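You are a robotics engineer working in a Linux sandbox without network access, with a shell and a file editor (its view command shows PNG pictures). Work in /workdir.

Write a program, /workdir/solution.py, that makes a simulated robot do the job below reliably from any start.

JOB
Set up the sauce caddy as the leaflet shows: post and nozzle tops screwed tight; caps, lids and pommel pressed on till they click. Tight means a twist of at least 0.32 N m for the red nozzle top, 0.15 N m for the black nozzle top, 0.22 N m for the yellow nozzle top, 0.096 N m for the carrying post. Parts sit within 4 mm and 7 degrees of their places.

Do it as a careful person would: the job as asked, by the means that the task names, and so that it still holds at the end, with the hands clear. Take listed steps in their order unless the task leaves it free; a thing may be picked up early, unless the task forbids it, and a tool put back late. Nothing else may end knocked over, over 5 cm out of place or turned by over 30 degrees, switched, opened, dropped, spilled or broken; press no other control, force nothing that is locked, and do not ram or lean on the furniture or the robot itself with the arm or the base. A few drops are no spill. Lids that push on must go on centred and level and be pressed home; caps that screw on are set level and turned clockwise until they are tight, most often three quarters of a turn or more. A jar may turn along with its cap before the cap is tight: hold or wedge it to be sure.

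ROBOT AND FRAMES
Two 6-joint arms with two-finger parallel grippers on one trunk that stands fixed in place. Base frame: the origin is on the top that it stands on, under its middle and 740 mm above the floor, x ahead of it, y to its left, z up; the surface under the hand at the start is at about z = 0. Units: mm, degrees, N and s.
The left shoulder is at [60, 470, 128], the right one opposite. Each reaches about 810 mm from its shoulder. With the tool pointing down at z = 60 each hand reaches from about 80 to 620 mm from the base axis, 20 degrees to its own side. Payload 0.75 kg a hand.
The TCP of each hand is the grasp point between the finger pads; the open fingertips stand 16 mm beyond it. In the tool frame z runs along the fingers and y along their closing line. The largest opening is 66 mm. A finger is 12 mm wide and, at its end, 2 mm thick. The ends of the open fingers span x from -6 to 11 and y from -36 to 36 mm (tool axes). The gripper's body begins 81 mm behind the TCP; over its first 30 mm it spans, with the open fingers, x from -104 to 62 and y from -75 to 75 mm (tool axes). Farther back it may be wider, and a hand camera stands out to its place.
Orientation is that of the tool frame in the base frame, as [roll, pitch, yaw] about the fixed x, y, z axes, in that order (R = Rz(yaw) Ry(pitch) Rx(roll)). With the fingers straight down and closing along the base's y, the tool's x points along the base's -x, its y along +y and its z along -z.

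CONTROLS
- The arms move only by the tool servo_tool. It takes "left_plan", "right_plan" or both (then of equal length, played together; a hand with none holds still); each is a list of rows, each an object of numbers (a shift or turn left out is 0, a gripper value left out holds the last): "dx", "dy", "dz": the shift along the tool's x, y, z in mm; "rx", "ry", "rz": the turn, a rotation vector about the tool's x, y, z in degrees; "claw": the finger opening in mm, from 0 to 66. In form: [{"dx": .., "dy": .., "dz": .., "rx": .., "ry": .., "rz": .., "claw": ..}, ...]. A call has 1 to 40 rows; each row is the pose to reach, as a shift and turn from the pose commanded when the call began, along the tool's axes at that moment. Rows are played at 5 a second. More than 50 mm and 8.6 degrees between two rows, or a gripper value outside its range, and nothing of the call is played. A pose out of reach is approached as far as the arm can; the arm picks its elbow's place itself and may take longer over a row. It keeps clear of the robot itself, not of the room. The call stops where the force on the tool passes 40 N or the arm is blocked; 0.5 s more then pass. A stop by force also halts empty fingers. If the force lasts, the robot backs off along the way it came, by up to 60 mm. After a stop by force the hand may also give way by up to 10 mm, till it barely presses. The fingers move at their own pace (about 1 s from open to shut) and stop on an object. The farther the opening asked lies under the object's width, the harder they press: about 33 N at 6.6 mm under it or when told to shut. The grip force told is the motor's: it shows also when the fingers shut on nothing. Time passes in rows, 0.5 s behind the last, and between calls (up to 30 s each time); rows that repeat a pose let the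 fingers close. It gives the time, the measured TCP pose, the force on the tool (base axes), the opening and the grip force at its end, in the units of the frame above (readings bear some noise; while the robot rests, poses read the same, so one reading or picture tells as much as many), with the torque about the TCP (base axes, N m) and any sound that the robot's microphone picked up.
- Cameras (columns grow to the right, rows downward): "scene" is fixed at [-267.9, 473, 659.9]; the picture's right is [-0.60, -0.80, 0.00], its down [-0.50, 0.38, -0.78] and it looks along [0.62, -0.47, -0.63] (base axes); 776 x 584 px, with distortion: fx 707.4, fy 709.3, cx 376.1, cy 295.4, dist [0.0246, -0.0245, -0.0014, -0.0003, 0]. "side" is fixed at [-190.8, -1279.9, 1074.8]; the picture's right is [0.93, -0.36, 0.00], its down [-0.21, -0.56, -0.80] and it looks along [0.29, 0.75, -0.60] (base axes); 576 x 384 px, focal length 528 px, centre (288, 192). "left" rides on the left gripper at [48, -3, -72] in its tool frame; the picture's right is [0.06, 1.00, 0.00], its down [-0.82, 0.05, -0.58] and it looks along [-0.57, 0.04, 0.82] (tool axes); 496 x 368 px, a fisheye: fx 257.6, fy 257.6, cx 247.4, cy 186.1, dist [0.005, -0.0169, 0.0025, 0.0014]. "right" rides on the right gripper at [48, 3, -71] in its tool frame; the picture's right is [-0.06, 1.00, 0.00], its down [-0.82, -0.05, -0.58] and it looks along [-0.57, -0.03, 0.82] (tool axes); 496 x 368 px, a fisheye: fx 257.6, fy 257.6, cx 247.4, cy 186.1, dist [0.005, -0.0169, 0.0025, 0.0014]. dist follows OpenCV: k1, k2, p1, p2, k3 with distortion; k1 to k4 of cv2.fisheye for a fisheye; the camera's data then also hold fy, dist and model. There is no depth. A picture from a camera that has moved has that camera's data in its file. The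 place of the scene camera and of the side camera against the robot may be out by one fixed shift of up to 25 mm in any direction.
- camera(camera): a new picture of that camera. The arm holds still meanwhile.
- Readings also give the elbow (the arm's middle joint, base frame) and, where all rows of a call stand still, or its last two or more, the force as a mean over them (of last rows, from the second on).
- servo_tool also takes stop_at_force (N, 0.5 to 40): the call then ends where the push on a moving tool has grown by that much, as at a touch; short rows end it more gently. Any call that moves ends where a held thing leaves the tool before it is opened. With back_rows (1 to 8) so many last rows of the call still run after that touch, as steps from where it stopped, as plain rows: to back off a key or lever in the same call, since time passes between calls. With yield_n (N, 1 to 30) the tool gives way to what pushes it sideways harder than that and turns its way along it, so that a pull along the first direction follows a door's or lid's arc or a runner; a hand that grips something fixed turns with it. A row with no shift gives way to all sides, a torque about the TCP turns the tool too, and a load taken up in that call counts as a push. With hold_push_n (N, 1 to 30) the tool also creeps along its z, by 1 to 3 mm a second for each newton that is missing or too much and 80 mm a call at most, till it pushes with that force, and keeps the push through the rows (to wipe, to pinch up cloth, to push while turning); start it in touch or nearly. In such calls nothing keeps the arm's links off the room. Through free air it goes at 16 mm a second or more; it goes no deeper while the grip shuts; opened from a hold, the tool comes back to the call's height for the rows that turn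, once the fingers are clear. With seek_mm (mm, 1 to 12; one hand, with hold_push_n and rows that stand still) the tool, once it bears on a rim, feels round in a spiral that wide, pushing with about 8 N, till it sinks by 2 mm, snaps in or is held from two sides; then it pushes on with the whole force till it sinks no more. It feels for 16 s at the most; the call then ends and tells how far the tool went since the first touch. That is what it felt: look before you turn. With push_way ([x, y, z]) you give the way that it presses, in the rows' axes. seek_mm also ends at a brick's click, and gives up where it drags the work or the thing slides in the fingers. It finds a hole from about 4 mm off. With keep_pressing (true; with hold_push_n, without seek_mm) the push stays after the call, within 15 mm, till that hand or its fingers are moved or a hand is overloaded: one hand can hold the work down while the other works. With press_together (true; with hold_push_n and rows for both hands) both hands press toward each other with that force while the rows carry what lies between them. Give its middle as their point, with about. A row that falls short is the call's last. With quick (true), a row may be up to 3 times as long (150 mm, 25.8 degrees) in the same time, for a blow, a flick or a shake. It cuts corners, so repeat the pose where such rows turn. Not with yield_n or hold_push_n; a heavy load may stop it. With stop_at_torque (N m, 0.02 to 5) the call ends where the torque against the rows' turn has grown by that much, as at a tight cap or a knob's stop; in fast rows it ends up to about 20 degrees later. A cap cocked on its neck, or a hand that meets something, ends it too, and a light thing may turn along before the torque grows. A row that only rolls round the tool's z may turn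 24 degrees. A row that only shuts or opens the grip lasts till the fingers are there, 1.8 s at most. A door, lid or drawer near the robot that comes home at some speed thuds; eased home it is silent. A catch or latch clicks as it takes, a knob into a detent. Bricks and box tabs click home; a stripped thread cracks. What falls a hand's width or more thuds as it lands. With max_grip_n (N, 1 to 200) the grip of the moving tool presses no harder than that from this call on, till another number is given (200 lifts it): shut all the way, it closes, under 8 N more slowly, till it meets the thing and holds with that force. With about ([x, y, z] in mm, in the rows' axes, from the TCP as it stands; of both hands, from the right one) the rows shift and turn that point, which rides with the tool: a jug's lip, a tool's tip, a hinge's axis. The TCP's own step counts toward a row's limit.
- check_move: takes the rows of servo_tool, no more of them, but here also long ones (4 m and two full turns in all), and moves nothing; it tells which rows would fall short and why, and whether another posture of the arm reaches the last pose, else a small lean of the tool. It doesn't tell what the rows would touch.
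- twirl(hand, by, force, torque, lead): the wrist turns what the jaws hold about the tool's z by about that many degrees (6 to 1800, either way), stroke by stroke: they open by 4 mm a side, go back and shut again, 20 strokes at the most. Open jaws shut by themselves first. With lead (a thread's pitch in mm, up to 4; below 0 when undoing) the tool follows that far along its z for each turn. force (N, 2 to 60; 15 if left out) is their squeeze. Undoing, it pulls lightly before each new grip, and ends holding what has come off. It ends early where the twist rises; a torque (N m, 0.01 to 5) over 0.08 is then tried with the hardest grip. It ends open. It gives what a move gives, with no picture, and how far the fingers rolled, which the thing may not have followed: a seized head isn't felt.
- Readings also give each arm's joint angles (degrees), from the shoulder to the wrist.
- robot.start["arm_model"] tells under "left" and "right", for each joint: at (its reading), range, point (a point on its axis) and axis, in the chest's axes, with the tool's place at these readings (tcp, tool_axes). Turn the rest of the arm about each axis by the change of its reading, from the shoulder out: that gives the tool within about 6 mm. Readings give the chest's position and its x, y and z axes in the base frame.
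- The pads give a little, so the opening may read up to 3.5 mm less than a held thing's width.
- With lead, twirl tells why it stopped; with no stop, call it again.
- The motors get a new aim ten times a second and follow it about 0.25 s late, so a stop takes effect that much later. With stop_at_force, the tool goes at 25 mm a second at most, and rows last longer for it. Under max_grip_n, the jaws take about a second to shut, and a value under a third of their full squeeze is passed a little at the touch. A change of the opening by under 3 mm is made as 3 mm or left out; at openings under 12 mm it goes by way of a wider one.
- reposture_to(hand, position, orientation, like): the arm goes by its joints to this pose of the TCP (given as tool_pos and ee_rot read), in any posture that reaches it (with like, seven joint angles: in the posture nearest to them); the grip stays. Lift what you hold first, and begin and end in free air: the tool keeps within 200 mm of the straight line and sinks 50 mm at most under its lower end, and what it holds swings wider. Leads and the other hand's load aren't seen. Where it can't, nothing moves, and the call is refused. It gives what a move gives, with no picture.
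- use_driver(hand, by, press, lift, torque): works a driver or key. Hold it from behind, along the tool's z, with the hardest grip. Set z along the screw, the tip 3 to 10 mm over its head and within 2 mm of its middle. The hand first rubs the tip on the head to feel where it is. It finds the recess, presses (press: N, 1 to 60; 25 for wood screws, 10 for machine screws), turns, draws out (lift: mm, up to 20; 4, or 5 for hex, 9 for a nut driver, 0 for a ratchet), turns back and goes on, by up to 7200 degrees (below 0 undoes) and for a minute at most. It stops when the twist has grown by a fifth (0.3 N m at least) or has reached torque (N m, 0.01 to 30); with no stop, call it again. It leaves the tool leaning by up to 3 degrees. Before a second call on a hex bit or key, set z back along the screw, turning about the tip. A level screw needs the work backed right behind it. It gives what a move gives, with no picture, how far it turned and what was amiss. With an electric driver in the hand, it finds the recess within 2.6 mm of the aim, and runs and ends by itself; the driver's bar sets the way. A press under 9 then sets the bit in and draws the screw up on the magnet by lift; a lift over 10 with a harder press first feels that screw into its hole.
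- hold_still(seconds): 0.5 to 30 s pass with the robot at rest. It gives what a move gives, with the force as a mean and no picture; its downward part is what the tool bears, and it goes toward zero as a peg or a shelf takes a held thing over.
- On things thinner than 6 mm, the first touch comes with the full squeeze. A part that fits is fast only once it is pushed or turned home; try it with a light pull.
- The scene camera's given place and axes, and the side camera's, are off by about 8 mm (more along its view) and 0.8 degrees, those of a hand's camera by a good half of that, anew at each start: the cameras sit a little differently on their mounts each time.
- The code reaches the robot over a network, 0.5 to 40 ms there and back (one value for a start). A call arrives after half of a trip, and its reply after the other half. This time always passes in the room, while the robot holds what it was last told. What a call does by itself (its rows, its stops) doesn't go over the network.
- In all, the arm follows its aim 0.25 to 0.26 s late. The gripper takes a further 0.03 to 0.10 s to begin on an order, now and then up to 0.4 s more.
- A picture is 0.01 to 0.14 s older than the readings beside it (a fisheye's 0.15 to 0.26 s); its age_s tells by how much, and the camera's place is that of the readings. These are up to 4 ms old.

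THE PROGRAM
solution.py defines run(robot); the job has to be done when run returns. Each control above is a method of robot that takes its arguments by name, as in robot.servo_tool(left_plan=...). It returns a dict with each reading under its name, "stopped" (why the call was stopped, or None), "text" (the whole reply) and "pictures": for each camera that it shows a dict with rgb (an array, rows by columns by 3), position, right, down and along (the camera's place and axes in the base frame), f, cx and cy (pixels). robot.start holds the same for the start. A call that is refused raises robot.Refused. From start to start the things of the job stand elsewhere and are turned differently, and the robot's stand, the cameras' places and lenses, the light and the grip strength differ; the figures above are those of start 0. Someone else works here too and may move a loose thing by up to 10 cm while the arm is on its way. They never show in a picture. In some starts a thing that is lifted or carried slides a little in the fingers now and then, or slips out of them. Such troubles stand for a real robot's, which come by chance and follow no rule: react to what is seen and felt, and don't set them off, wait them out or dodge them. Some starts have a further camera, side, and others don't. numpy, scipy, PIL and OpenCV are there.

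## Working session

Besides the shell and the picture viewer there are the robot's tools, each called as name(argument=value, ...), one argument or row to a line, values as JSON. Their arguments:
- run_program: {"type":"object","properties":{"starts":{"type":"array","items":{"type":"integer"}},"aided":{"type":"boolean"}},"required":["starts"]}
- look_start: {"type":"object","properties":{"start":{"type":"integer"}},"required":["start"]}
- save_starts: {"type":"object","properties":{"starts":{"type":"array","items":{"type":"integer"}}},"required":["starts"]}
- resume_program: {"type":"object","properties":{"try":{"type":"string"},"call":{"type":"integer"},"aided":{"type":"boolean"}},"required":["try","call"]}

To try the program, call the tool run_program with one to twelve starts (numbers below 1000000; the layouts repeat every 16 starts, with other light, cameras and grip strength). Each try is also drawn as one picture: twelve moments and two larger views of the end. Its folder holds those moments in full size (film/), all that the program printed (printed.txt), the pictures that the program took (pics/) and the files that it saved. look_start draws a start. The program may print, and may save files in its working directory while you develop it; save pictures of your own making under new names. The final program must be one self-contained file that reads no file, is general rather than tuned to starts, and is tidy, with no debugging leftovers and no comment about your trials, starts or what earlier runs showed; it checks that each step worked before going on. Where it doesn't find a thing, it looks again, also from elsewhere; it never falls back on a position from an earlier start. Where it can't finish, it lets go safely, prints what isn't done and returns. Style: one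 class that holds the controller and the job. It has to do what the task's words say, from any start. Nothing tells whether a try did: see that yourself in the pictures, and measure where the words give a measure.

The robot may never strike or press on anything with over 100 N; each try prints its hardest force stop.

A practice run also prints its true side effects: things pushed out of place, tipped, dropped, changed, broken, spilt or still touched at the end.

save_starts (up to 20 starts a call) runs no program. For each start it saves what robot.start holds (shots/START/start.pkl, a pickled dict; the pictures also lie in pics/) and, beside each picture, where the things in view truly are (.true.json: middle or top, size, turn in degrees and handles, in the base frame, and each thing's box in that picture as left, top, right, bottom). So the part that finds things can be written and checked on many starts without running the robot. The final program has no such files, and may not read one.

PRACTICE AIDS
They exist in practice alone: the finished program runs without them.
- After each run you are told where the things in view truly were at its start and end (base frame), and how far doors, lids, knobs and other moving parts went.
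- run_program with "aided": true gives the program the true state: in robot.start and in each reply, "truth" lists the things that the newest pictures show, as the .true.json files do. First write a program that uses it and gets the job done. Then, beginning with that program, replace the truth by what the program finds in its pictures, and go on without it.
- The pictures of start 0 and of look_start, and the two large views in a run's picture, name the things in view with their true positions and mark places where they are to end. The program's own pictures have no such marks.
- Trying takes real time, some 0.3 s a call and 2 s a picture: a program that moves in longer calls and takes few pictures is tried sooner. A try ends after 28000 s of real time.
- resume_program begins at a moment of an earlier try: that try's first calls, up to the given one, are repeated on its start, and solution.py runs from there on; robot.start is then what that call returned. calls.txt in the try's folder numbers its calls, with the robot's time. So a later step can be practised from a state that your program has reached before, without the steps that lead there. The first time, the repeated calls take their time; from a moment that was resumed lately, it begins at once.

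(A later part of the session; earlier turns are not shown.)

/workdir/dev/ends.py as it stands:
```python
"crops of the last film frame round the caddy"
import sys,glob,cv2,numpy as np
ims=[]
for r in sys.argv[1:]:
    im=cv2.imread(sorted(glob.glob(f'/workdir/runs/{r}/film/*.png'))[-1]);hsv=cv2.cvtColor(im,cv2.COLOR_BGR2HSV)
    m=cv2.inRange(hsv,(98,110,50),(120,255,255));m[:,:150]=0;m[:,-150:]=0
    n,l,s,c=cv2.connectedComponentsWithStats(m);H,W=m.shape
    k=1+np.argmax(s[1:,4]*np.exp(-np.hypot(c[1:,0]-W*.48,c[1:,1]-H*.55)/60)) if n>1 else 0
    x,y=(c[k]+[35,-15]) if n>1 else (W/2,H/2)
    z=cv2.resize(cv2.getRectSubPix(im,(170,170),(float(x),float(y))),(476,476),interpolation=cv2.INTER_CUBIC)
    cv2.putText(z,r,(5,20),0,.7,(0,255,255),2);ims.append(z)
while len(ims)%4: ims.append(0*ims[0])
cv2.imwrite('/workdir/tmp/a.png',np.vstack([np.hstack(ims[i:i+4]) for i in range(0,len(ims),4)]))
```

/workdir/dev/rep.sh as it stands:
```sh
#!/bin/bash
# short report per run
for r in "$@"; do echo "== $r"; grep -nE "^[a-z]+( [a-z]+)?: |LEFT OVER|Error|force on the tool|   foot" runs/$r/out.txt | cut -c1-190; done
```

run_program(
  starts=[61,62,63,64,65,66,67,68,69,70,71,72],
)

```text
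start 61: the program ran to its end; ended at 1077 s after 759 calls; force stops 0; side effects: none; picture: runs/047_start61/film.png
truly, at the start (base frame, mm): red squeeze bottle middle [422.0, 294.0, 66.0], turned -103.0 degrees; black squeeze bottle middle [375.0, 409.0, 57.0], turned 0.0 degrees; yellow squeeze bottle middle [100.0, 335.0, 57.0], turned 103.0 degrees; green relish pot middle [451.0, -307.0, 31.0], turned 15.0 degrees; orange relish pot middle [241.0, -289.0, 31.0], turned -90.0 degrees; relish spoon middle [441.0, -4.0, 60.0], turned -90.0 degrees; blue relish pot middle [363.0, -283.0, 31.0], turned -58.0 degrees; relish spoon middle [441.0, -54.0, 60.0], turned -90.0 degrees; red nozzle top middle [393.0, 223.0, 31.0], turned 71.0 degrees; red tip cap middle [273.0, 124.0, 16.0], turned -71.0 degrees; black nozzle top middle [256.0, 231.0, 31.0], turned 156.0 degrees; black tip cap middle [479.0, 363.0, 7.0], turned -78.0 degrees; yellow nozzle top middle [331.0, 204.0, 31.0], turned -90.0 degrees; yellow tip cap middle [415.0, 81.0, 16.0], turned 93.0 degrees; green pot lid middle [241.0, -389.0, 15.0], turned -90.0 degrees; orange pot lid middle [319.0, -409.0, 15.0], turned 16.0 degrees
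truly, at the end (base frame, mm): red squeeze bottle middle [342.0, 50.0, 72.0], turned -153.0 degrees; black squeeze bottle middle [341.0, -31.0, 72.0], turned 118.0 degrees; yellow squeeze bottle middle [341.0, -108.0, 72.0], turned 28.0 degrees; green relish pot middle [240.0, 50.0, 37.0], turned 75.0 degrees; orange relish pot middle [240.0, -29.0, 37.0], turned -75.0 degrees; relish spoon middle [291.0, -186.0, 66.0], turned -89.0 degrees; blue relish pot middle [241.0, -109.0, 37.0], turned -27.0 degrees; relish spoon middle [235.0, -187.0, 66.0], turned -92.0 degrees; red nozzle top middle [342.0, 50.0, 138.0], turned 40.0 degrees; red tip cap middle [342.0, 50.0, 156.0], turned 73.0 degrees; black nozzle top middle [341.0, -31.0, 138.0], turned -41.0 degrees; black tip cap middle [341.0, -31.0, 156.0], turned -179.0 degrees; yellow nozzle top middle [341.0, -108.0, 138.0], turned 170.0 degrees; yellow tip cap middle [341.0, -108.0, 156.0], turned 26.0 degrees; green pot lid middle [240.0, 50.0, 56.0], turned -45.0 degrees; orange pot lid middle [240.0, -29.0, 56.0], turned 76.0 degrees

start 62: the program ran to its end; ended at 1026 s after 706 calls; force stops 0; side effects: none; picture: runs/047_start62/film.png
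truly, at the start (base frame, mm): red squeeze bottle middle [414.0, 217.0, 66.0], turned 127.0 degrees; black squeeze bottle middle [453.0, 428.0, 57.0], turned 37.0 degrees; yellow squeeze bottle middle [232.0, 272.0, 66.0], turned -94.0 degrees; green relish pot middle [437.0, -223.0, 31.0], turned 125.0 degrees; relish spoon middle [427.0, 110.0, 60.0], turned -90.0 degrees; orange relish pot middle [215.0, -291.0, 31.0], turned 82.0 degrees; relish spoon middle [427.0, 60.0, 60.0], turned -90.0 degrees; blue relish pot middle [351.0, -234.0, 31.0], turned -152.0 degrees; relish spoon middle [427.0, 10.0, 60.0], turned -90.0 degrees; red nozzle top middle [428.0, 338.0, 31.0], turned -129.0 degrees; red tip cap middle [193.0, 216.0, 16.0], turned 105.0 degrees; black nozzle top middle [60.0, 296.0, 22.0], turned -117.0 degrees; black tip cap middle [326.0, 443.0, 7.0], turned -121.0 degrees; yellow nozzle top middle [317.0, 268.0, 31.0], turned -90.0 degrees; yellow tip cap middle [341.0, 179.0, 16.0], turned 53.0 degrees; green pot lid middle [257.0, -453.0, 6.0], turned -77.0 degrees
truly, at the end (base frame, mm): red squeeze bottle middle [327.0, 114.0, 72.0], turned -61.0 degrees; black squeeze bottle middle [326.0, 34.0, 72.0], turned -125.0 degrees; yellow squeeze bottle middle [325.0, -46.0, 72.0], turned -177.0 degrees; green relish pot middle [225.0, 114.0, 37.0], turned 155.0 degrees; relish spoon middle [332.0, -122.0, 66.0], turned -92.0 degrees; orange relish pot middle [226.0, 36.0, 37.0], turned -172.0 degrees; relish spoon middle [277.0, -122.0, 66.0], turned -92.0 degrees; blue relish pot middle [227.0, -45.0, 37.0], turned -121.0 degrees; relish spoon middle [221.0, -125.0, 66.0], turned -92.0 degrees; red nozzle top middle [327.0, 114.0, 138.0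], turned 25.0 degrees; red tip cap middle [327.0, 114.0, 156.0], turned 4.0 degrees; black nozzle top middle [326.0, 34.0, 138.0], turned 21.0 degrees; black tip cap middle [326.0, 34.0, 156.0], turned 147.0 degrees; yellow nozzle top middle [325.0, -46.0, 138.0], turned -19.0 degrees; yellow tip cap middle [325.0, -46.0, 156.0], turned 61.0 degrees; green pot lid middle [225.0, 114.0, 56.0], turned 57.0 degrees

start 63: the program ran to its end; ended at 1193 s after 904 calls; force stops 0; side effects: none; picture: runs/047_start63/film.png
truly, at the start (base frame, mm): red squeeze bottle middle [388.0, 270.0, 66.0], turned 125.0 degrees; black squeeze bottle middle [264.0, 439.0, 57.0], turned 99.0 degrees; yellow squeeze bottle middle [182.0, 295.0, 66.0], turned 161.0 degrees; green relish pot middle [357.0, -225.0, 31.0], turned -90.0 degrees; relish spoon middle [377.0, 110.0, 60.0], turned -90.0 degrees; orange relish pot middle [162.0, -226.0, 31.0], turned -109.0 degrees; relish spoon middle [377.0, 60.0, 60.0], turned -90.0 degrees; blue relish pot middle [285.0, -203.0, 31.0], turned -36.0 degrees; relish spoon middle [377.0, 10.0, 60.0], turned -90.0 degrees; red nozzle top middle [364.0, 358.0, 31.0], turned -95.0 degrees; red tip cap middle [172.0, 220.0, 16.0], turned 126.0 degrees; black nozzle top middle [93.0, 335.0, 22.0], turned -147.0 degrees; black tip cap middle [335.0, 143.0, 16.0], turned 40.0 degrees; yellow nozzle top middle [272.0, 242.0, 31.0], turned -33.0 degrees; yellow tip cap middle [369.0, 156.0, 16.0], turned 171.0 degrees; green pot lid middle [177.0, -325.0, 15.0], turned -90.0 degrees
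truly, at the end (base frame, mm): red squeeze bottle middle [277.0, 111.0, 72.0], turned 59.0 degrees; black squeeze bottle middle [277.0, 34.0, 72.0], turned 27.0 degrees; yellow squeeze bottle middle [276.0, -46.0, 72.0], turned -3.0 degrees; green relish pot middle [176.0, 113.0, 37.0], turned -45.0 degrees; relish spoon middle [281.0, -124.0, 66.0], turned -91.0 degrees; orange relish pot middle [176.0, 34.0, 37.0], turned -94.0 degrees; relish spoon middle [226.0, -125.0, 66.0], turned -91.0 degrees; blue relish pot middle [176.0, -47.0, 37.0], turned -21.0 degrees; relish spoon middle [171.0, -123.0, 66.0], turned -92.0 degrees; red nozzle top middle [277.0, 111.0, 138.0], turned -172.0 degrees; red tip cap middle [277.0, 111.0, 156.0], turned -156.0 degrees; black nozzle top middle [277.0, 34.0, 138.0], turned -98.0 degrees; black tip cap middle [277.0, 34.0, 156.0], turned 167.0 degrees; yellow nozzle top middle [276.0, -46.0, 138.0], turned -50.0 degrees; yellow tip cap middle [276.0, -46.0, 156.0], turned -131.0 degrees; green pot lid middle [176.0, 113.0, 56.0], turned -135.0 degrees

start 64: the program ran to its end; ended at 1045 s after 733 calls; force stops 0; side effects: none; picture: runs/047_start64/film.png
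truly, at the start (base frame, mm): red squeeze bottle middle [328.0, 292.0, 66.0], turned -123.0 degrees; black squeeze bottle middle [392.0, 144.0, 66.0], turned 97.0 degrees; yellow squeeze bottle middle [133.0, 331.0, 57.0], turned -159.0 degrees; green relish pot middle [407.0, -275.0, 31.0], turned -90.0 degrees; relish spoon middle [427.0, 60.0, 60.0], turned -90.0 degrees; orange relish pot middle [212.0, -292.0, 31.0], turned -44.0 degrees; relish spoon middle [427.0, 10.0, 60.0], turned -90.0 degrees; blue relish pot middle [341.0, -260.0, 31.0], turned -5.0 degrees; relish spoon middle [427.0, -40.0, 60.0], turned -90.0 degrees; red nozzle top middle [407.0, 218.0, 31.0], turned -90.0 degrees; red tip cap middle [154.0, 141.0, 7.0], turned 59.0 degrees; black nozzle top middle [205.0, 224.0, 31.0], turned 33.0 degrees; black tip cap middle [398.0, 368.0, 7.0], turned -128.0 degrees; yellow nozzle top middle [317.0, 218.0, 31.0], turned -90.0 degrees; yellow tip cap middle [362.0, 375.0, 7.0], turned 38.0 degrees; green pot lid middle [219.0, -373.0, 15.0], turned -177.0 degrees
truly, at the end (base frame, mm): red squeeze bottle middle [328.0, 64.0, 72.0], turned 28.0 degrees; black squeeze bottle middle [328.0, -16.0, 72.0], turned -120.0 degrees; yellow squeeze bottle middle [327.0, -94.0, 72.0], turned -6.0 degrees; green relish pot middle [228.0, 64.0, 37.0], turned -45.0 degrees; relish spoon middle [331.0, -174.0, 66.0], turned -91.0 degrees; orange relish pot middle [226.0, -15.0, 37.0], turned -14.0 degrees; relish spoon middle [277.0, -171.0, 66.0], turned -91.0 degrees; blue relish pot middle [228.0, -96.0, 37.0], turned 25.0 degrees; relish spoon middle [222.0, -171.0, 66.0], turned -92.0 degrees; red nozzle top middle [328.0, 64.0, 138.0], turned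 84.0 degrees; red tip cap middle [328.0, 64.0, 156.0], turned -46.0 degrees; black nozzle top middle [328.0, -16.0, 138.0], turned 136.0 degrees; black tip cap middle [328.0, -16.0, 156.0], turned 103.0 degrees; yellow nozzle top middle [327.0, -94.0, 138.0], turned 42.0 degrees; yellow tip cap middle [327.0, -94.0, 156.0], turned 23.0 degrees; green pot lid middle [228.0, 64.0, 56.0], turned -132.0 degrees

start 65: the program ran to its end; ended at 1022 s after 702 calls; force stops 0; side effects: none; picture: runs/047_start65/film.png
truly, at the start (base frame, mm): red squeeze bottle middle [482.0, 393.0, 57.0], turned -78.0 degrees; black squeeze bottle middle [397.0, 240.0, 66.0], turned 70.0 degrees; yellow squeeze bottle middle [227.0, 295.0, 66.0], turned -90.0 degrees; green relish pot middle [407.0, -275.0, 31.0], turned -90.0 degrees; relish spoon middle [427.0, 60.0, 60.0], turned -90.0 degrees; orange relish pot middle [219.0, -283.0, 31.0], turned -68.0 degrees; relish spoon middle [427.0, 10.0, 60.0], turned -90.0 degrees; blue relish pot middle [317.0, -275.0, 31.0], turned -90.0 degrees; relish spoon middle [427.0, -40.0, 60.0], turned -90.0 degrees; red nozzle top middle [319.0, 408.0, 22.0], turned -179.0 degrees; red tip cap middle [297.0, 174.0, 16.0], turned -54.0 degrees; black nozzle top middle [109.0, 347.0, 22.0], turned -60.0 degrees; black tip cap middle [423.0, 114.0, 16.0], turned 13.0 degrees; yellow nozzle top middle [317.0, 218.0, 31.0], turned -90.0 degrees; yellow tip cap middle [353.0, 126.0, 16.0], turned 113.0 degrees; green pot lid middle [227.0, -375.0, 15.0], turned -90.0 degrees
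truly, at the end (base frame, mm): red squeeze bottle middle [327.0, 63.0, 72.0], turned 58.0 degrees; black squeeze bottle middle [326.0, -15.0, 72.0], turned -151.0 degrees; yellow squeeze bottle middle [328.0, -96.0, 72.0], turned 88.0 degrees; green relish pot middle [228.0, 66.0, 37.0], turned -44.0 degrees; relish spoon middle [332.0, -173.0, 66.0], turned -93.0 degrees; orange relish pot middle [226.0, -17.0, 37.0], turned -53.0 degrees; relish spoon middle [277.0, -172.0, 66.0], turned -92.0 degrees; blue relish pot middle [227.0, -96.0, 37.0], turned -61.0 degrees; relish spoon middle [221.0, -172.0, 66.0], turned -90.0 degrees; red nozzle top middle [327.0, 63.0, 138.0], turned -41.0 degrees; red tip cap middle [327.0, 63.0, 156.0], turned 69.0 degrees; black nozzle top middle [326.0, -15.0, 138.0], turned -99.0 degrees; black tip cap middle [326.0, -15.0, 156.0], turned 50.0 degrees; yellow nozzle top middle [328.0, -96.0, 138.0], turned 112.0 degrees; yellow tip cap middle [328.0, -96.0, 156.0], turned 112.0 degrees; green pot lid middle [228.0, 66.0, 56.0], turned -45.0 degrees

start 66: the program ran to its end; ended at 1129 s after 765 calls; force stops 0; side effects: none; picture: runs/047_start66/film.png
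truly, at the start (base frame, mm): red squeeze bottle middle [317.0, 295.0, 66.0], turned -90.0 degrees; black squeeze bottle middle [407.0, 295.0, 66.0], turned -90.0 degrees; yellow squeeze bottle middle [227.0, 295.0, 66.0], turned -90.0 degrees; green relish pot middle [407.0, -275.0, 31.0], turned -90.0 degrees; relish spoon middle [427.0, 60.0, 60.0], turned -90.0 degrees; orange relish pot middle [206.0, -275.0, 31.0], turned -29.0 degrees; relish spoon middle [427.0, 10.0, 60.0], turned -90.0 degrees; blue relish pot middle [307.0, -279.0, 31.0], turned 85.0 degrees; relish spoon middle [427.0, -40.0, 60.0], turned -90.0 degrees; red nozzle top middle [470.0, 391.0, 22.0], turned -168.0 degrees; red tip cap middle [135.0, 124.0, 7.0], turned -67.0 degrees; black nozzle top middle [17.0, 196.0, 22.0], turned 119.0 degrees; black tip cap middle [336.0, 237.0, 16.0], turned -51.0 degrees; yellow nozzle top middle [391.0, 146.0, 31.0], turned -31.0 degrees; yellow tip cap middle [355.0, 365.0, 7.0], turned 19.0 degrees; green pot lid middle [269.0, -470.0, 6.0], turned -6.0 degrees
truly, at the end (base frame, mm): red squeeze bottle middle [327.0, 64.0, 72.0], turned 83.0 degrees; black squeeze bottle middle [327.0, -16.0, 72.0], turned 41.0 degrees; yellow squeeze bottle middle [326.0, -95.0, 72.0], turned -1.0 degrees; green relish pot middle [228.0, 66.0, 37.0], turned -45.0 degrees; relish spoon middle [332.0, -172.0, 66.0], turned -90.0 degrees; orange relish pot middle [228.0, -14.0, 37.0], turned -16.0 degrees; relish spoon middle [276.0, -172.0, 66.0], turned -92.0 degrees; blue relish pot middle [227.0, -95.0, 37.0], turned 115.0 degrees; relish spoon middle [222.0, -172.0, 66.0], turned -92.0 degrees; red nozzle top middle [327.0, 64.0, 138.0], turned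 -13.0 degrees; red tip cap middle [327.0, 64.0, 156.0], turned 25.0 degrees; black nozzle top middle [327.0, -16.0, 138.0], turned -19.0 degrees; black tip cap middle [327.0, -16.0, 156.0], turned 24.0 degrees; yellow nozzle top middle [326.0, -95.0, 138.0], turned 113.0 degrees; yellow tip cap middle [326.0, -95.0, 156.0], turned -79.0 degrees; green pot lid middle [228.0, 66.0, 56.0], turned 69.0 degrees

start 67: the program ran to its end; ended at 1119 s after 764 calls; force stops 0; side effects: none; picture: runs/047_start67/film.png
truly, at the start (base frame, mm): red squeeze bottle middle [338.0, 280.0, 66.0], turned -161.0 degrees; black squeeze bottle middle [411.0, 390.0, 57.0], turned 178.0 degrees; yellow squeeze bottle middle [171.0, 373.0, 57.0], turned 17.0 degrees; green relish pot middle [438.0, -296.0, 31.0], turned -137.0 degrees; relish spoon middle [427.0, 60.0, 60.0], turned -90.0 degrees; orange relish pot middle [230.0, -250.0, 31.0], turned -111.0 degrees; relish spoon middle [427.0, 10.0, 60.0], turned -90.0 degrees; blue relish pot middle [304.0, -305.0, 31.0], turned 79.0 degrees; relish spoon middle [427.0, -40.0, 60.0], turned -90.0 degrees; red nozzle top middle [407.0, 218.0, 31.0], turned -90.0 degrees; red tip cap middle [199.0, 141.0, 16.0], turned -91.0 degrees; black nozzle top middle [132.0, 224.0, 22.0], turned 100.0 degrees; black tip cap middle [419.0, 109.0, 16.0], turned -55.0 degrees; yellow nozzle top middle [349.0, 384.0, 22.0], turned -96.0 degrees; yellow tip cap middle [400.0, -21.0, 16.0], turned 20.0 degrees; green pot lid middle [212.0, -388.0, 15.0], turned -62.0 degrees
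truly, at the end (base frame, mm): red squeeze bottle middle [327.0, 64.0, 72.0], turned 28.0 degrees; black squeeze bottle middle [325.0, -16.0, 72.0], turned -61.0 degrees; yellow squeeze bottle middle [327.0, -94.0, 72.0], turned -151.0 degrees; green relish pot middle [226.0, 64.0, 37.0], turned -94.0 degrees; relish spoon middle [332.0, -172.0, 66.0], turned -90.0 degrees; orange relish pot middle [226.0, -14.0, 37.0], turned -82.0 degrees; relish spoon middle [276.0, -172.0, 66.0], turned -91.0 degrees; blue relish pot middle [226.0, -96.0, 37.0], turned 109.0 degrees; relish spoon middle [222.0, -172.0, 66.0], turned -91.0 degrees; red nozzle top middle [327.0, 64.0, 138.0], turned 102.0 degrees; red tip cap middle [327.0, 64.0, 156.0], turned 132.0 degrees; black nozzle top middle [325.0, -16.0, 138.0], turned -85.0 degrees; black tip cap middle [325.0, -16.0, 156.0], turned 45.0 degrees; yellow nozzle top middle [327.0, -94.0, 138.0], turned -9.0 degrees; yellow tip cap middle [327.0, -94.0, 156.0], turned -88.0 degrees; green pot lid middle [226.0, 64.0, 56.0], turned 131.0 degrees

start 68: the program ran to its end; ended at 1165 s after 793 calls; force stops 0; side effects: none; picture: runs/047_start68/film.png
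truly, at the start (base frame, mm): red squeeze bottle middle [456.0, 384.0, 57.0], turned 64.0 degrees; black squeeze bottle middle [407.0, 295.0, 66.0], turned -90.0 degrees; yellow squeeze bottle middle [223.0, 368.0, 57.0], turned 129.0 degrees; green relish pot middle [385.0, -294.0, 31.0], turned 19.0 degrees; relish spoon middle [427.0, 60.0, 60.0], turned -90.0 degrees; orange relish pot middle [209.0, -277.0, 31.0], turned 119.0 degrees; relish spoon middle [427.0, 10.0, 60.0], turned -90.0 degrees; blue relish pot middle [298.0, -287.0, 31.0], turned 21.0 degrees; relish spoon middle [427.0, -40.0, 60.0], turned -90.0 degrees; red nozzle top middle [381.0, 209.0, 31.0], turned 64.0 degrees; red tip cap middle [193.0, 155.0, 16.0], turned 167.0 degrees; black nozzle top middle [207.0, 239.0, 31.0], turned -56.0 degrees; black tip cap middle [419.0, 130.0, 16.0], turned 92.0 degrees; yellow nozzle top middle [317.0, 218.0, 31.0], turned -90.0 degrees; yellow tip cap middle [438.0, 176.0, 16.0], turned 1.0 degrees; green pot lid middle [227.0, -375.0, 15.0], turned -90.0 degrees
truly, at the end (base frame, mm): red squeeze bottle middle [328.0, 63.0, 72.0], turned -151.0 degrees; black squeeze bottle middle [326.0, -17.0, 72.0], turned 43.0 degrees; yellow squeeze bottle middle [327.0, -95.0, 72.0], turned -2.0 degrees; green relish pot middle [226.0, 65.0, 37.0], turned 62.0 degrees; relish spoon middle [331.0, -174.0, 66.0], turned -91.0 degrees; orange relish pot middle [227.0, -15.0, 37.0], turned 132.0 degrees; relish spoon middle [276.0, -172.0, 66.0], turned -92.0 degrees; blue relish pot middle [227.0, -96.0, 37.0], turned 51.0 degrees; relish spoon middle [222.0, -173.0, 66.0], turned -92.0 degrees; red nozzle top middle [328.0, 63.0, 138.0], turned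 -117.0 degrees; red tip cap middle [328.0, 63.0, 156.0], turned -40.0 degrees; black nozzle top middle [326.0, -17.0, 138.0], turned 54.0 degrees; black tip cap middle [326.0, -17.0, 156.0], turned 68.0 degrees; yellow nozzle top middle [327.0, -95.0, 138.0], turned 143.0 degrees; green pot lid middle [226.0, 65.0, 56.0], turned -16.0 degrees; orange pot lid middle [227.0, -15.0, 56.0], turned -60.0 degrees

start 69: the program ran to its end; ended at 1211 s after 897 calls; force stops 0; side effects: none; picture: runs/047_start69/film.png
truly, at the start (base frame, mm): red squeeze bottle middle [466.0, 82.0, 66.0], turned 5.0 degrees; black squeeze bottle middle [437.0, 213.0, 66.0], turned 178.0 degrees; yellow squeeze bottle middle [148.0, 287.0, 57.0], turned 16.0 degrees; green relish pot middle [457.0, -325.0, 31.0], turned -90.0 degrees; relish spoon middle [477.0, 10.0, 60.0], turned -90.0 degrees; orange relish pot middle [277.0, -325.0, 31.0], turned -90.0 degrees; relish spoon middle [477.0, -40.0, 60.0], turned -90.0 degrees; blue relish pot middle [367.0, -325.0, 31.0], turned -90.0 degrees; relish spoon middle [477.0, -90.0, 60.0], turned -90.0 degrees; red nozzle top middle [422.0, 148.0, 31.0], turned -90.0 degrees; red tip cap middle [207.0, 126.0, 7.0], turned 1.0 degrees; black nozzle top middle [277.0, 168.0, 31.0], turned -90.0 degrees; black tip cap middle [373.0, 327.0, 7.0], turned -118.0 degrees; yellow nozzle top middle [367.0, 168.0, 31.0], turned -90.0 degrees; yellow tip cap middle [489.0, 145.0, 16.0], turned 84.0 degrees; green pot lid middle [277.0, -425.0, 15.0], turned -90.0 degrees
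truly, at the end (base frame, mm): red squeeze bottle middle [375.0, 12.0, 72.0], turned -63.0 degrees; black squeeze bottle middle [376.0, -66.0, 72.0], turned -12.0 degrees; yellow squeeze bottle middle [373.0, -147.0, 72.0], turned 149.0 degrees; green relish pot middle [277.0, 15.0, 37.0], turned -44.0 degrees; relish spoon middle [380.0, -224.0, 66.0], turned -92.0 degrees; orange relish pot middle [275.0, -65.0, 37.0], turned -53.0 degrees; relish spoon middle [325.0, -223.0, 66.0], turned -92.0 degrees; blue relish pot middle [276.0, -146.0, 37.0], turned -44.0 degrees; relish spoon middle [270.0, -222.0, 66.0], turned -90.0 degrees; red nozzle top middle [375.0, 12.0, 138.0], turned -153.0 degrees; red tip cap middle [375.0, 12.0, 156.0], turned 77.0 degrees; black nozzle top middle [376.0, -66.0, 138.0], turned 111.0 degrees; black tip cap middle [376.0, -66.0, 156.0], turned 116.0 degrees; yellow nozzle top middle [373.0, -147.0, 138.0], turned 26.0 degrees; yellow tip cap middle [373.0, -147.0, 156.0], turned -83.0 degrees; green pot lid middle [277.0, 15.0, 56.0], turned -29.0 degrees

start 70: the program ran to its end; ended at 1128 s after 802 calls; force stops 0; side effects: none; picture: runs/047_start70/film.png
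truly, at the start (base frame, mm): red squeeze bottle middle [464.0, 210.0, 66.0], turned -161.0 degrees; black squeeze bottle middle [443.0, 389.0, 57.0], turned 23.0 degrees; yellow squeeze bottle middle [168.0, 360.0, 57.0], turned -119.0 degrees; green relish pot middle [449.0, -280.0, 31.0], turned 158.0 degrees; relish spoon middle [477.0, 60.0, 60.0], turned -90.0 degrees; orange relish pot middle [277.0, -275.0, 31.0], turned -90.0 degrees; relish spoon middle [477.0, 10.0, 60.0], turned -90.0 degrees; blue relish pot middle [367.0, -275.0, 31.0], turned -90.0 degrees; relish spoon middle [477.0, -40.0, 60.0], turned -90.0 degrees; red nozzle top middle [455.0, 285.0, 31.0], turned -124.0 degrees; red tip cap middle [247.0, 138.0, 16.0], turned 36.0 degrees; black nozzle top middle [265.0, 373.0, 22.0], turned 116.0 degrees; black tip cap middle [436.0, 18.0, 16.0], turned -103.0 degrees; yellow nozzle top middle [390.0, 235.0, 31.0], turned -96.0 degrees; yellow tip cap middle [482.0, 113.0, 16.0], turned 134.0 degrees; green pot lid middle [198.0, -424.0, 6.0], turned -3.0 degrees
truly, at the end (base frame, mm): red squeeze bottle middle [374.0, 67.0, 72.0], turned -1.0 degrees; black squeeze bottle middle [375.0, -12.0, 72.0], turned 151.0 degrees; yellow squeeze bottle middle [375.0, -94.0, 72.0], turned 167.0 degrees; green relish pot middle [273.0, 66.0, 37.0], turned -156.0 degrees; relish spoon middle [381.0, -170.0, 66.0], turned -92.0 degrees; orange relish pot middle [275.0, -14.0, 37.0], turned -74.0 degrees; relish spoon middle [327.0, -171.0, 66.0], turned -92.0 degrees; blue relish pot middle [275.0, -95.0, 37.0], turned -62.0 degrees; relish spoon middle [272.0, -171.0, 66.0], turned -91.0 degrees; red nozzle top middle [374.0, 67.0, 138.0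], turned 28.0 degrees; red tip cap middle [374.0, 67.0, 156.0], turned 4.0 degrees; black nozzle top middle [375.0, -12.0, 138.0], turned -44.0 degrees; black tip cap middle [375.0, -12.0, 156.0], turned 93.0 degrees; yellow nozzle top middle [375.0, -94.0, 138.0], turned 169.0 degrees; yellow tip cap middle [375.0, -94.0, 156.0], turned 78.0 degrees; green pot lid middle [273.0, 66.0, 56.0], turned 176.0 degrees

start 71: the program ran to its end; ended at 1129 s after 733 calls; force stops 0; side effects: none; picture: runs/047_start71/film.png
truly, at the start (base frame, mm): red squeeze bottle middle [291.0, 338.0, 66.0], turned -92.0 degrees; black squeeze bottle middle [425.0, 443.0, 57.0], turned -120.0 degrees; yellow squeeze bottle middle [78.0, 249.0, 57.0], turned 150.0 degrees; green relish pot middle [357.0, -225.0, 31.0], turned -90.0 degrees; relish spoon middle [377.0, 110.0, 60.0], turned -90.0 degrees; orange relish pot middle [164.0, -204.0, 31.0], turned -143.0 degrees; relish spoon middle [377.0, 60.0, 60.0], turned -90.0 degrees; blue relish pot middle [267.0, -225.0, 31.0], turned -90.0 degrees; relish spoon middle [377.0, 10.0, 60.0], turned -90.0 degrees; red nozzle top middle [330.0, 221.0, 31.0], turned 174.0 degrees; red tip cap middle [115.0, 153.0, 9.0], turned -133.0 degrees; black nozzle top middle [182.0, 422.0, 22.0], turned -93.0 degrees; black tip cap middle [290.0, 289.0, 16.0], turned 125.0 degrees; yellow nozzle top middle [364.0, 327.0, 31.0], turned -114.0 degrees; yellow tip cap middle [404.0, 375.0, 16.0], turned 152.0 degrees; green pot lid middle [-36.0, -303.0, 6.0], turned -173.0 degrees
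truly, at the end (base frame, mm): red squeeze bottle middle [277.0, 115.0, 72.0], turned 57.0 degrees; black squeeze bottle middle [276.0, 36.0, 72.0], turned 17.0 degrees; yellow squeeze bottle middle [277.0, -44.0, 72.0], turned -32.0 degrees; green relish pot middle [177.0, 114.0, 37.0], turned -45.0 degrees; relish spoon middle [281.0, -122.0, 66.0], turned -93.0 degrees; orange relish pot middle [177.0, 36.0, 37.0], turned -129.0 degrees; relish spoon middle [227.0, -122.0, 66.0], turned -91.0 degrees; blue relish pot middle [176.0, -47.0, 37.0], turned -75.0 degrees; relish spoon middle [171.0, -121.0, 66.0], turned -92.0 degrees; red nozzle top middle [277.0, 115.0, 138.0], turned -19.0 degrees; red tip cap middle [277.0, 115.0, 156.0], turned -26.0 degrees; black nozzle top middle [276.0, 36.0, 138.0], turned 163.0 degrees; black tip cap middle [276.0, 36.0, 156.0], turned 116.0 degrees; yellow nozzle top middle [277.0, -44.0, 138.0], turned -169.0 degrees; yellow tip cap middle [277.0, -44.0, 156.0], turned 61.0 degrees; green pot lid middle [177.0, 114.0, 56.0], turned -39.0 degrees

start 72: the program ran to its end; ended at 1075 s after 766 calls; force stops 0; side effects: none; picture: runs/047_start72/film.png
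truly, at the start (base frame, mm): red squeeze bottle middle [510.0, 346.0, 57.0], turned -141.0 degrees; black squeeze bottle middle [458.0, 261.0, 66.0], turned 0.0 degrees; yellow squeeze bottle middle [285.0, 197.0, 66.0], turned -32.0 degrees; green relish pot middle [457.0, -325.0, 31.0], turned -90.0 degrees; relish spoon middle [477.0, 10.0, 60.0], turned -90.0 degrees; orange relish pot middle [268.0, -349.0, 31.0], turned 170.0 degrees; relish spoon middle [477.0, -40.0, 60.0], turned -90.0 degrees; blue relish pot middle [367.0, -325.0, 31.0], turned -90.0 degrees; relish spoon middle [477.0, -90.0, 60.0], turned -90.0 degrees; red nozzle top middle [418.0, 341.0, 22.0], turned -172.0 degrees; red tip cap middle [182.0, 30.0, 7.0], turned -143.0 degrees; black nozzle top middle [112.0, 280.0, 22.0], turned -168.0 degrees; black tip cap middle [482.0, 65.0, 16.0], turned -45.0 degrees; yellow nozzle top middle [383.0, 137.0, 31.0], turned 104.0 degrees; yellow tip cap middle [370.0, 259.0, 16.0], turned 113.0 degrees; green pot lid middle [277.0, -425.0, 15.0], turned -90.0 degrees
truly, at the end (base frame, mm): red squeeze bottle middle [378.0, 14.0, 72.0], turned -2.0 degrees; black squeeze bottle middle [378.0, -65.0, 72.0], turned -90.0 degrees; yellow squeeze bottle middle [377.0, -146.0, 72.0], turned 151.0 degrees; green relish pot middle [277.0, 16.0, 37.0], turned -45.0 degrees; relish spoon middle [381.0, -222.0, 66.0], turned -91.0 degrees; orange relish pot middle [277.0, -64.0, 37.0], turned 140.0 degrees; relish spoon middle [325.0, -224.0, 66.0], turned -92.0 degrees; blue relish pot middle [275.0, -145.0, 37.0], turned -59.0 degrees; relish spoon middle [272.0, -222.0, 66.0], turned -92.0 degrees; red nozzle top middle [378.0, 14.0, 138.0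], turned -7.0 degrees; red tip cap middle [378.0, 14.0, 156.0], turned 117.0 degrees; black nozzle top middle [378.0, -65.0, 138.0], turned 120.0 degrees; black tip cap middle [378.0, -65.0, 156.0], turned 24.0 degrees; yellow nozzle top middle [377.0, -146.0, 138.0], turned -111.0 degrees; yellow tip cap middle [377.0, -146.0, 156.0], turned 97.0 degrees; green pot lid middle [277.0, 16.0, 56.0], turned -30.0 degrees
```

```bash
cd /workdir; bash dev/rep.sh 047_start{61..72}; for d in runs/047_*; do echo -n "$d tries: "; awk '/>mount/{if(n>1)printf "%s=%d ", name,n; name=$2$3; n=0} /entered/{n++} END{if(n>1)printf "%s=%d",name,n; print ""}' $d/out.txt | sed 's/\[[0-9]*\]//g'; done; cd dev; python ends.py 047_start{61..72}
```

```text
== 047_start61
92:   foot [ 2.8 -1.   4.2]
396:LEFT OVER [] plate <[-0.4  0.3  0. ] z[ 0.   0.  57.3]> -0.1
== 047_start62
74:   foot [-0.2 -0.4  3. ]
387:LEFT OVER [] plate <[-0.3 -0.7  0. ] z[ 0.   0.  57.3]> 0.15
== 047_start63
105:   foot [ 3.4 -2.1  4.6]
428:LEFT OVER [] plate <[-1.  -2.1  0. ] z[ 0.   0.  57.3]> -0.19
== 047_start64
86:   foot [ 3.2 -2.1  4. ]
200:red nozzle: the red nozzle is not where it was
405:LEFT OVER [] plate <[-0.2  0.2  0. ] z[ 0.   0.  57.3]> -0.09
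== 047_start65
105:   foot [ 3.6 -2.   3.5]
406:LEFT OVER [] plate <[-0.4 -0.1  0. ] z[ 0.   0.  57.3]> -0.04
== 047_start66
114:   foot [ 0.4 -0.3  1.7]
211:red nozzle: the red nozzle is not where it was
419:LEFT OVER [] plate <[0.2 0.3 0. ] z[ 0.   0.  57.3]> -0.01
== 047_start67
94:   foot [-0.5  0.1  0.7]
407:LEFT OVER [] plate <[-0.4 -0.3  0. ] z[ 0.   0.  57.3]> -0.05
== 047_start68
112:   foot [ 2.7 -1.5  3.5]
269:red cap: the red cap is not where it was
433:LEFT OVER [] plate <[-0.6 -0.6  0. ] z[ 0.   0.  57.3]> -0.13
== 047_start69
66:   foot [ 2.4 -2.3  2.8]
447:LEFT OVER [] plate <[-1.3 -1.3  0. ] z[ 0.   0.  57.3]> -0.41
== 047_start70
92:   foot [-0.4 -0.   3.3]
413:LEFT OVER [] plate <[-1.8  1.2  0. ] z[ 0.   0.  57.3]> 0.52
== 047_start71
49:   foot [ 2.9 -1.8  4.7]
414:LEFT OVER [] plate <[-0.5 -0.1  0. ] z[ 0.   0.  57.3]> -0.06
== 047_start72
98:   foot [ 2.6 -2.2  2.8]
179:black nozzle: the black nozzle is not where it was
411:LEFT OVER [] plate <[-0.6 -0.1  0. ] z[ 0.   0.  57.3]> -0.06
runs/047_start61 tries: blackbottle=2 
runs/047_start62 tries: 
runs/047_start63 tries: yellownozzle=2 blacknozzle=2 yellowcap=2 greenpot=2 greenlid=2 orangelid=2 firstspoon=2 secondspoon=2 pommel=3
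runs/047_start64 tries: blacknozzle=3 
runs/047_start65 tries: blacknozzle=2 rednozzle=2 
runs/047_start66 tries: greenpot=2 thirdspoon=2 
runs/047_start67 tries: blacknozzle=2 rednozzle=2 orangepot=2 greenlid=2 
runs/047_start68 tries: pommel=4
runs/047_start69 tries: blackbottle=11 yellownozzle=4 greenlid=4 secondspoon=2 
runs/047_start70 tries: blacknozzle=2 greenpot=2 orangepot=2 orangelid=2 bluelid=2 
runs/047_start71 tries: post=2 blackcap=2 greenlid=2 orangelid=5 
runs/047_start72 tries: greenpot=2 
```

View /workdir/tmp/a.png

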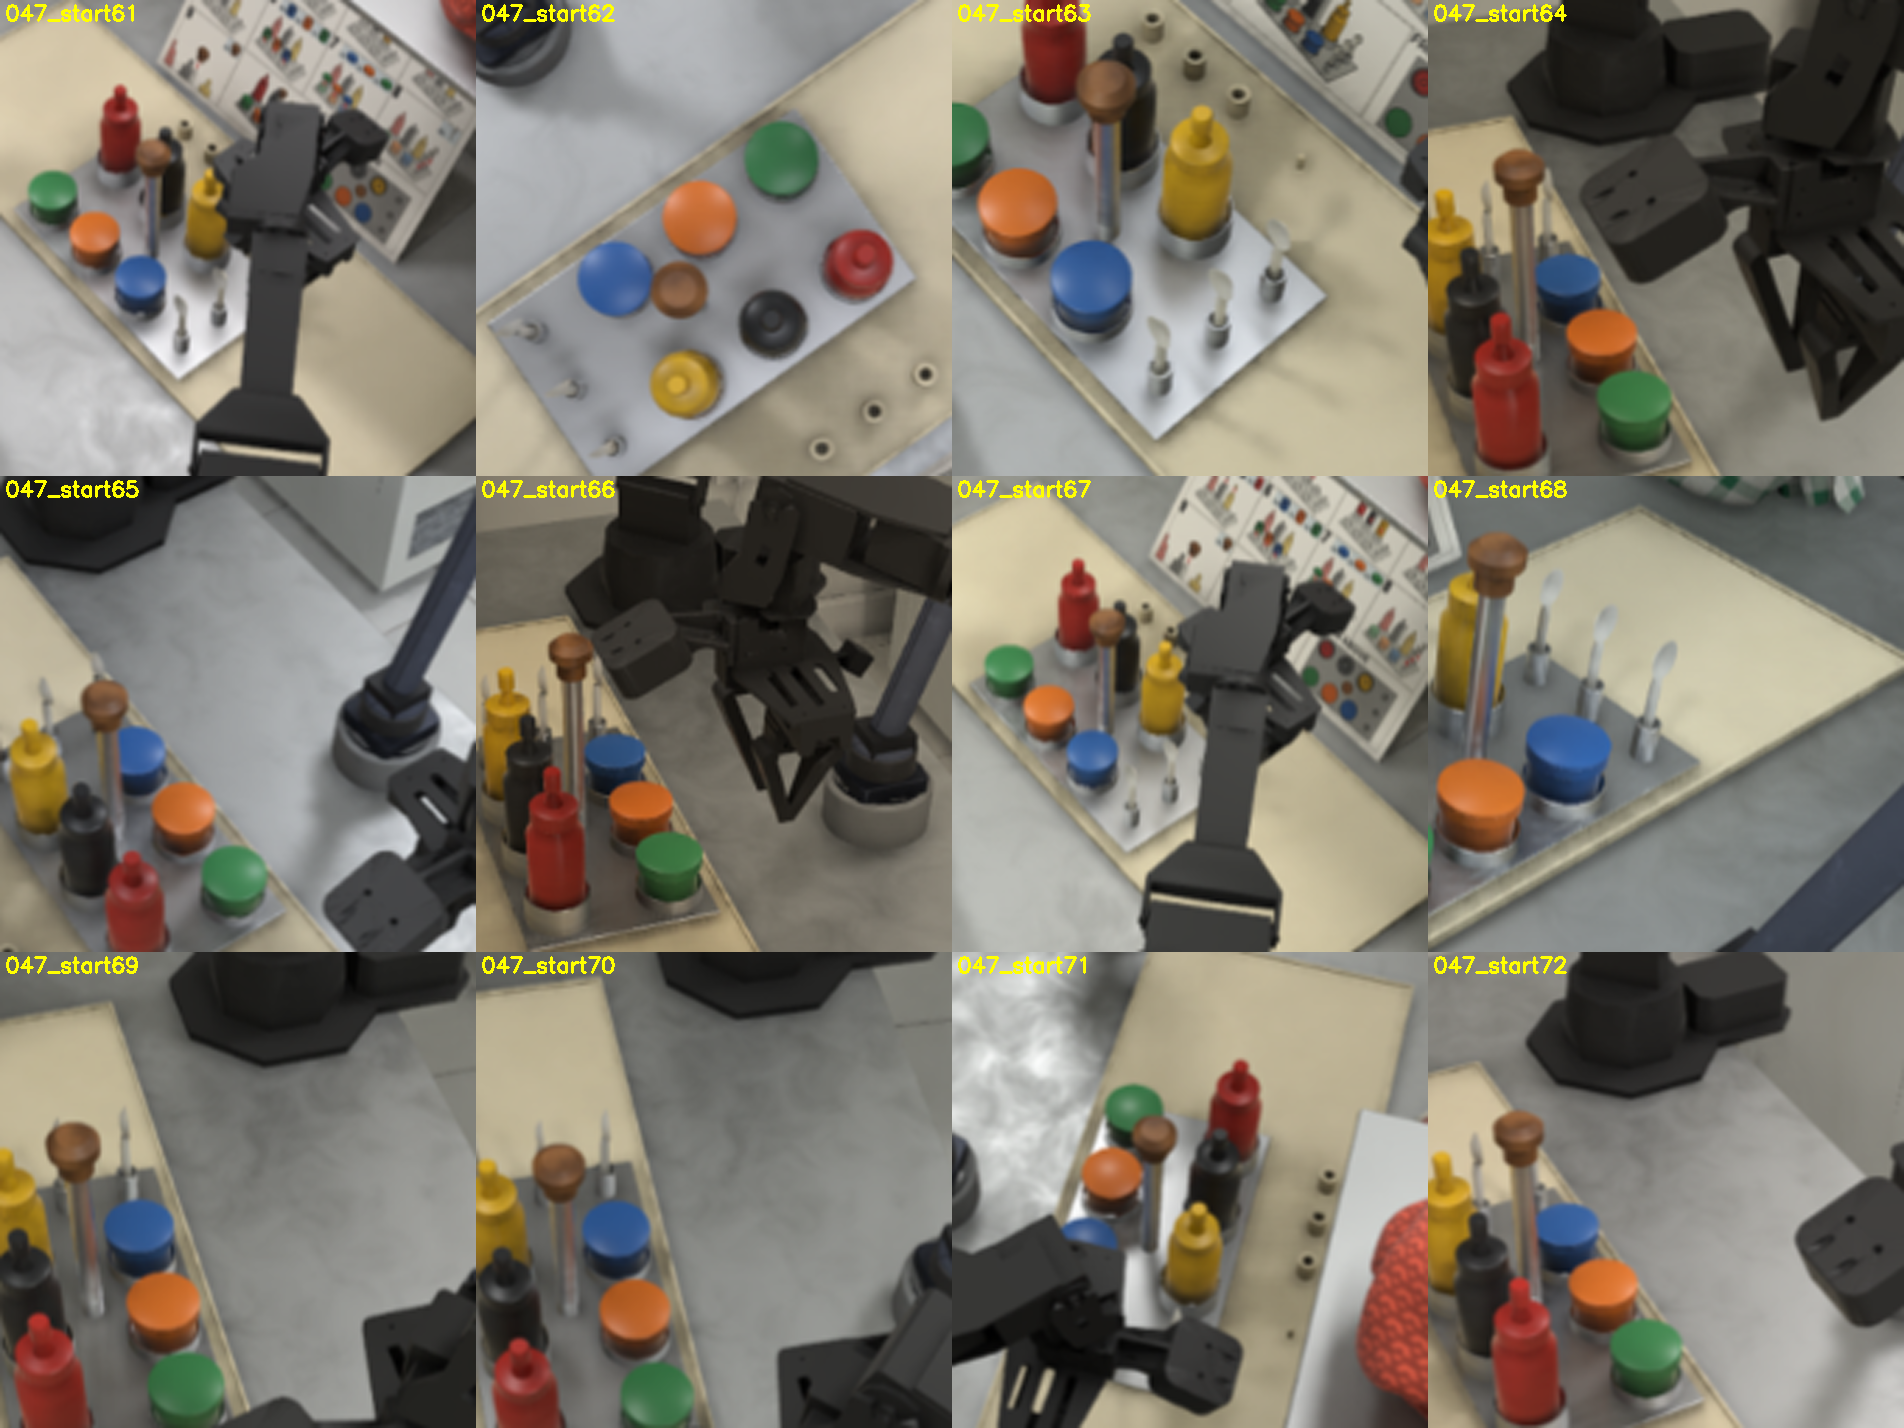

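```bash
cd /workdir; awk '/>mount black bottle/,/MARK black_bottle/' runs/047_start69/out.txt | cut -c1-150; echo; awk '/>mount orange lid/,/MARK orange_lid/' runs/047_start71/out.txt | cut -c1-150;  echo; awk '/>mount pommel/,/MARK pommel/' runs/047_start68/out.txt | cut -c1-150
```

```text
>mount black bottle [181] t=322.5
  >take black bottle {cost=7.29 hand=left grip=<[-2.7  2.7 85.8] z[ 16.5 -16.5 -52.3]> gap=66.00 goal=<[49.1 39.5 15. ] z[-0.  -0.  57.3]>} [181] t=32
    refit black bottle -> True 0.80 <[109.9 318.    9.2] z[ 0.   0.  57.3]> [184]
    refit black bottle -> True 0.80 <[109.2 317.7   7.8] z[ 0.   0.  57.3]> [186]
  take black bottle -> True  [190]
   hold black bottle 0.68
  check_hold left -> True <[23.1 -0.1 81.4] z[-19.6  -0.2 -53.8]> [192]
   entered [0. 0. 0.] [ 0.2  0.4 34.3] [ 1.2 -2.3 26. ]
   hold black bottle 0.64
  check_hold left -> True <[23.9  0.1 81.1] z[-19.6  -0.2 -53.8]> [200]
   entered [-0.7 -0.7  0. ] [ 0.3 -1.7 35.6] [ 0.6 -0.2 25.7]
   hold black bottle 0.67
  check_hold left -> True <[24.6  0.2 80.5] z[-19.6  -0.2 -53.8]> [210]
   entered [-1.3  0.7  0. ] [-1.7  1.  32.1] [ 0.8 -1.9 26.1]
   hold black bottle 0.72
  check_hold left -> True <[25.5  0.2 79.9] z[-19.6  -0.1 -53.8]> [216]
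   entered [2.  0.7 0. ] [ 2.7 -0.2 33. ] [ 0.7 -2.8 30.7]
   hold black bottle 0.6
  check_hold left -> True <[27.1  0.4 83.2] z[-19.6  -0.1 -53.8]> [226]
   entered [-1.3 -1.3  0. ] [-0.9 -0.9 31.2] [-0.5 -1.6 26.8]
   hold black bottle 0.66
  check_hold left -> True <[27.2  0.4 82.8] z[-19.6  -0.1 -53.8]> [231]
   entered [0.7 2.  0. ] [ 0.2  2.  33.6] [ 0.1 -1.9 26.5]
   hold black bottle 0.66
  check_hold left -> True <[27.3  0.4 82.7] z[-19.6  -0.1 -53.8]> [238]
   entered [-2.7 -1.3  0. ] [-2.9 -0.9 33.9] [ 3.5 -2.3 24.2]
   hold black bottle 0.66
  check_hold left -> True <[27.3  0.4 82.7] z[-19.6  -0.1 -53.8]> [248]
   entered [2. 2. 0.] [ 2.1  2.1 35.4] [-0.7 -3.  26.4]
   hold black bottle 0.66
  check_hold left -> True <[27.4  0.4 82.6] z[-19.6  -0.1 -53.8]> [253]
   entered [ 1.3 -2.7  0. ] [ 0.  -2.5 34.8] [ 0.2 -0.9 23.3]
   hold black bottle 0.65
  check_hold left -> True <[27.5  0.4 82.6] z[-19.6  -0.1 -53.8]> [263]
   entered [-2.   2.7  0. ] [-1.8  2.4 34.8] [ 1.3 -1.6 27.2]
   hold black bottle 0.66
  check_hold left -> True <[27.5  0.3 82.5] z[-19.6  -0.1 -53.8]> [271]
   entered [ 2.7 -2.   0. ] [ 2.7 -1.8 31.6] [-0.2 -2.1 22.4]
   down [-0.2 -1.4  2.1]
  refit black bottle -> True 0.70 <[49.6 39.8 15.4] z[ 0.  -0.  57.3]> [278]
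MARK black_bottle call 278 t=418.6

>mount orange lid [570] t=936.6
  >take orange lid {cost=5.92 hand=right grip=<[ 0.1  0.5 18. ] z[  0.   -0.  -57.3]> gap=66.00 goal=<[-50.2  40.9  50.2] z[ 0.   0.  57.3]>} [570] t=
    refit orange lid -> True 0.92 <[   5.8 -311.7    9.3] z[ 0.  -0.  57.3]> [572]
    refit orange lid -> True 0.93 <[   5.7 -312.1    8.1] z[-0.   0.  57.3]> [574]
  take orange lid -> True  [578]
   hold orange lid 0.99
  check_hold right -> True <[ 0.3 -0.  15.5] z[ -0.1   0.  -57.3]> [580]
  sight orange pot -> 0.79 <[-50.5  41.5  15.2] z[ 0.  -0.  57.3]> [580]
   entered [0. 0. 0.] [-0.1 -0.2 12.6] [0.3 1.2 8.8]
   hold orange lid 0.98
  check_hold right -> True <[ 0.3 -0.  15.7] z[ -0.1  -0.  -57.3]> [588]
  sight orange pot -> 0.79 <[-50.7  40.7  15.2] z[ 0.  -0.  57.3]> [588]
   entered [0.  0.3 0. ] [-0.4 -0.  16. ] [0.5 1.3 7.7]
   hold orange lid 0.98
  check_hold right -> True <[ 0.2 -0.  16.3] z[ -0.1  -0.  -57.3]> [598]
  sight orange pot -> 0.79 <[-50.4  40.5  15.2] z[ 0.  -0.  57.3]> [598]
   entered [0.7 0.3 0. ] [ 0.2  0.  12.6] [-1.   2.1  7.2]
   hold orange lid 0.99
  check_hold right -> True <[ 0.2 -0.  16.4] z[ -0.1   0.  -57.3]> [606]
  sight orange pot -> 0.79 <[-50.1  40.4  15.2] z[ 0.  -0.  57.3]> [606]
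   entered [0.3 1.  0. ] [ 0.3  0.6 13.7] [-0.5  0.7  6.1]
   hold orange lid 0.99
  check_hold right -> True <[ 0.2 -0.  16.4] z[ -0.1   0.  -57.3]> [614]
  sight orange pot -> 0.78 <[-50.8  40.6  15.2] z[ 0.  -0.  57.3]> [614]
   entered [ 0.7 -1.   0. ] [ 0.2 -0.9 13.3] [0.3 0.9 4.4]
   press 6 [0.3 0.4 2. ] [-2.7, -15.8, -0.7] False
   press 11 [ 0.  -0.4 -0.2] [-4.0, -12.0, 5.6] False
   [622 servo_tool] heard: snap
   press 16 [ 0.2 -0.2 -1.2] [0.2, -1.6, 14.5] True
  sight orange lid -> 0.72 <[-49.9  40.6  50.2] z[ 0.   0.  57.3]> [626]
MARK orange_lid call 626 t=998.5

>mount pommel [746] t=1115.2
  >take pommel {cost=1.91 hand=right grip=<[-0.   0.5 33. ] z[  0.    0.  -57.3]> gap=60.00 goal=<[ -0.9  -0.8 176. ] z[ 0.   0.  57.3]>} [746] t=1115
    refit pommel -> True 0.97 <[ 150.2 -124.7    9. ] z[ 0.  -0.  57.3]> [748]
    refit pommel -> True 0.94 <[ 149.4 -123.6    9.8] z[-0.  -0.  57.3]> [753]
  take pommel -> True  [755]
   hold pommel 0.84
  check_hold right -> True <[ 2.5 -0.  34.5] z[ -0.   -0.  -57.3]> [757]
   entered [0. 0. 0.] [-0.1 -0.8 17.1] [0.4 0.2 9.8]
   hold pommel 0.87
  check_hold right -> True <[ 2.6 -0.  34.3] z[ -0.   -0.  -57.3]> [767]
   entered [0.  0.4 0. ] [ 0.3  0.7 17.8] [ 0.4 -0.6  8.7]
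   hold pommel 0.87
  check_hold right -> True <[ 2.6 -0.  34.3] z[ -0.   -0.  -57.3]> [776]
   entered [-0.8  0.4  0. ] [-0.5 -0.2 20.2] [ 0.9 -0.7  8.4]
   hold pommel 0.86
  check_hold right -> True <[ 2.6 -0.  34.3] z[ -0.   -0.  -57.3]> [781]
   entered [ 1.2 -0.4  0. ] [ 0.8  0.1 17.8] [-0.1 -0.7  6.6]
   press 6 [-0.7 -0.4  1.6] [9.6, 18.0, 6.9] False
   press 11 [-1.1 -0.7  1. ] [-3.9, -6.8, 3.7] False
   press 16 [-1.  -0.5  0.8] [2.4, 6.3, 19.1] False
   [788 servo_tool] heard: snap
   press 21 [-1.  -0.1 -0.2] [-0.7, 0.3, 18.2] True
  sight pommel -> 0.97 <[ -0.5  -1.3 176. ] z[ 0.   0.  57.3]> [792]
MARK pommel call 792 t=1160.4
```

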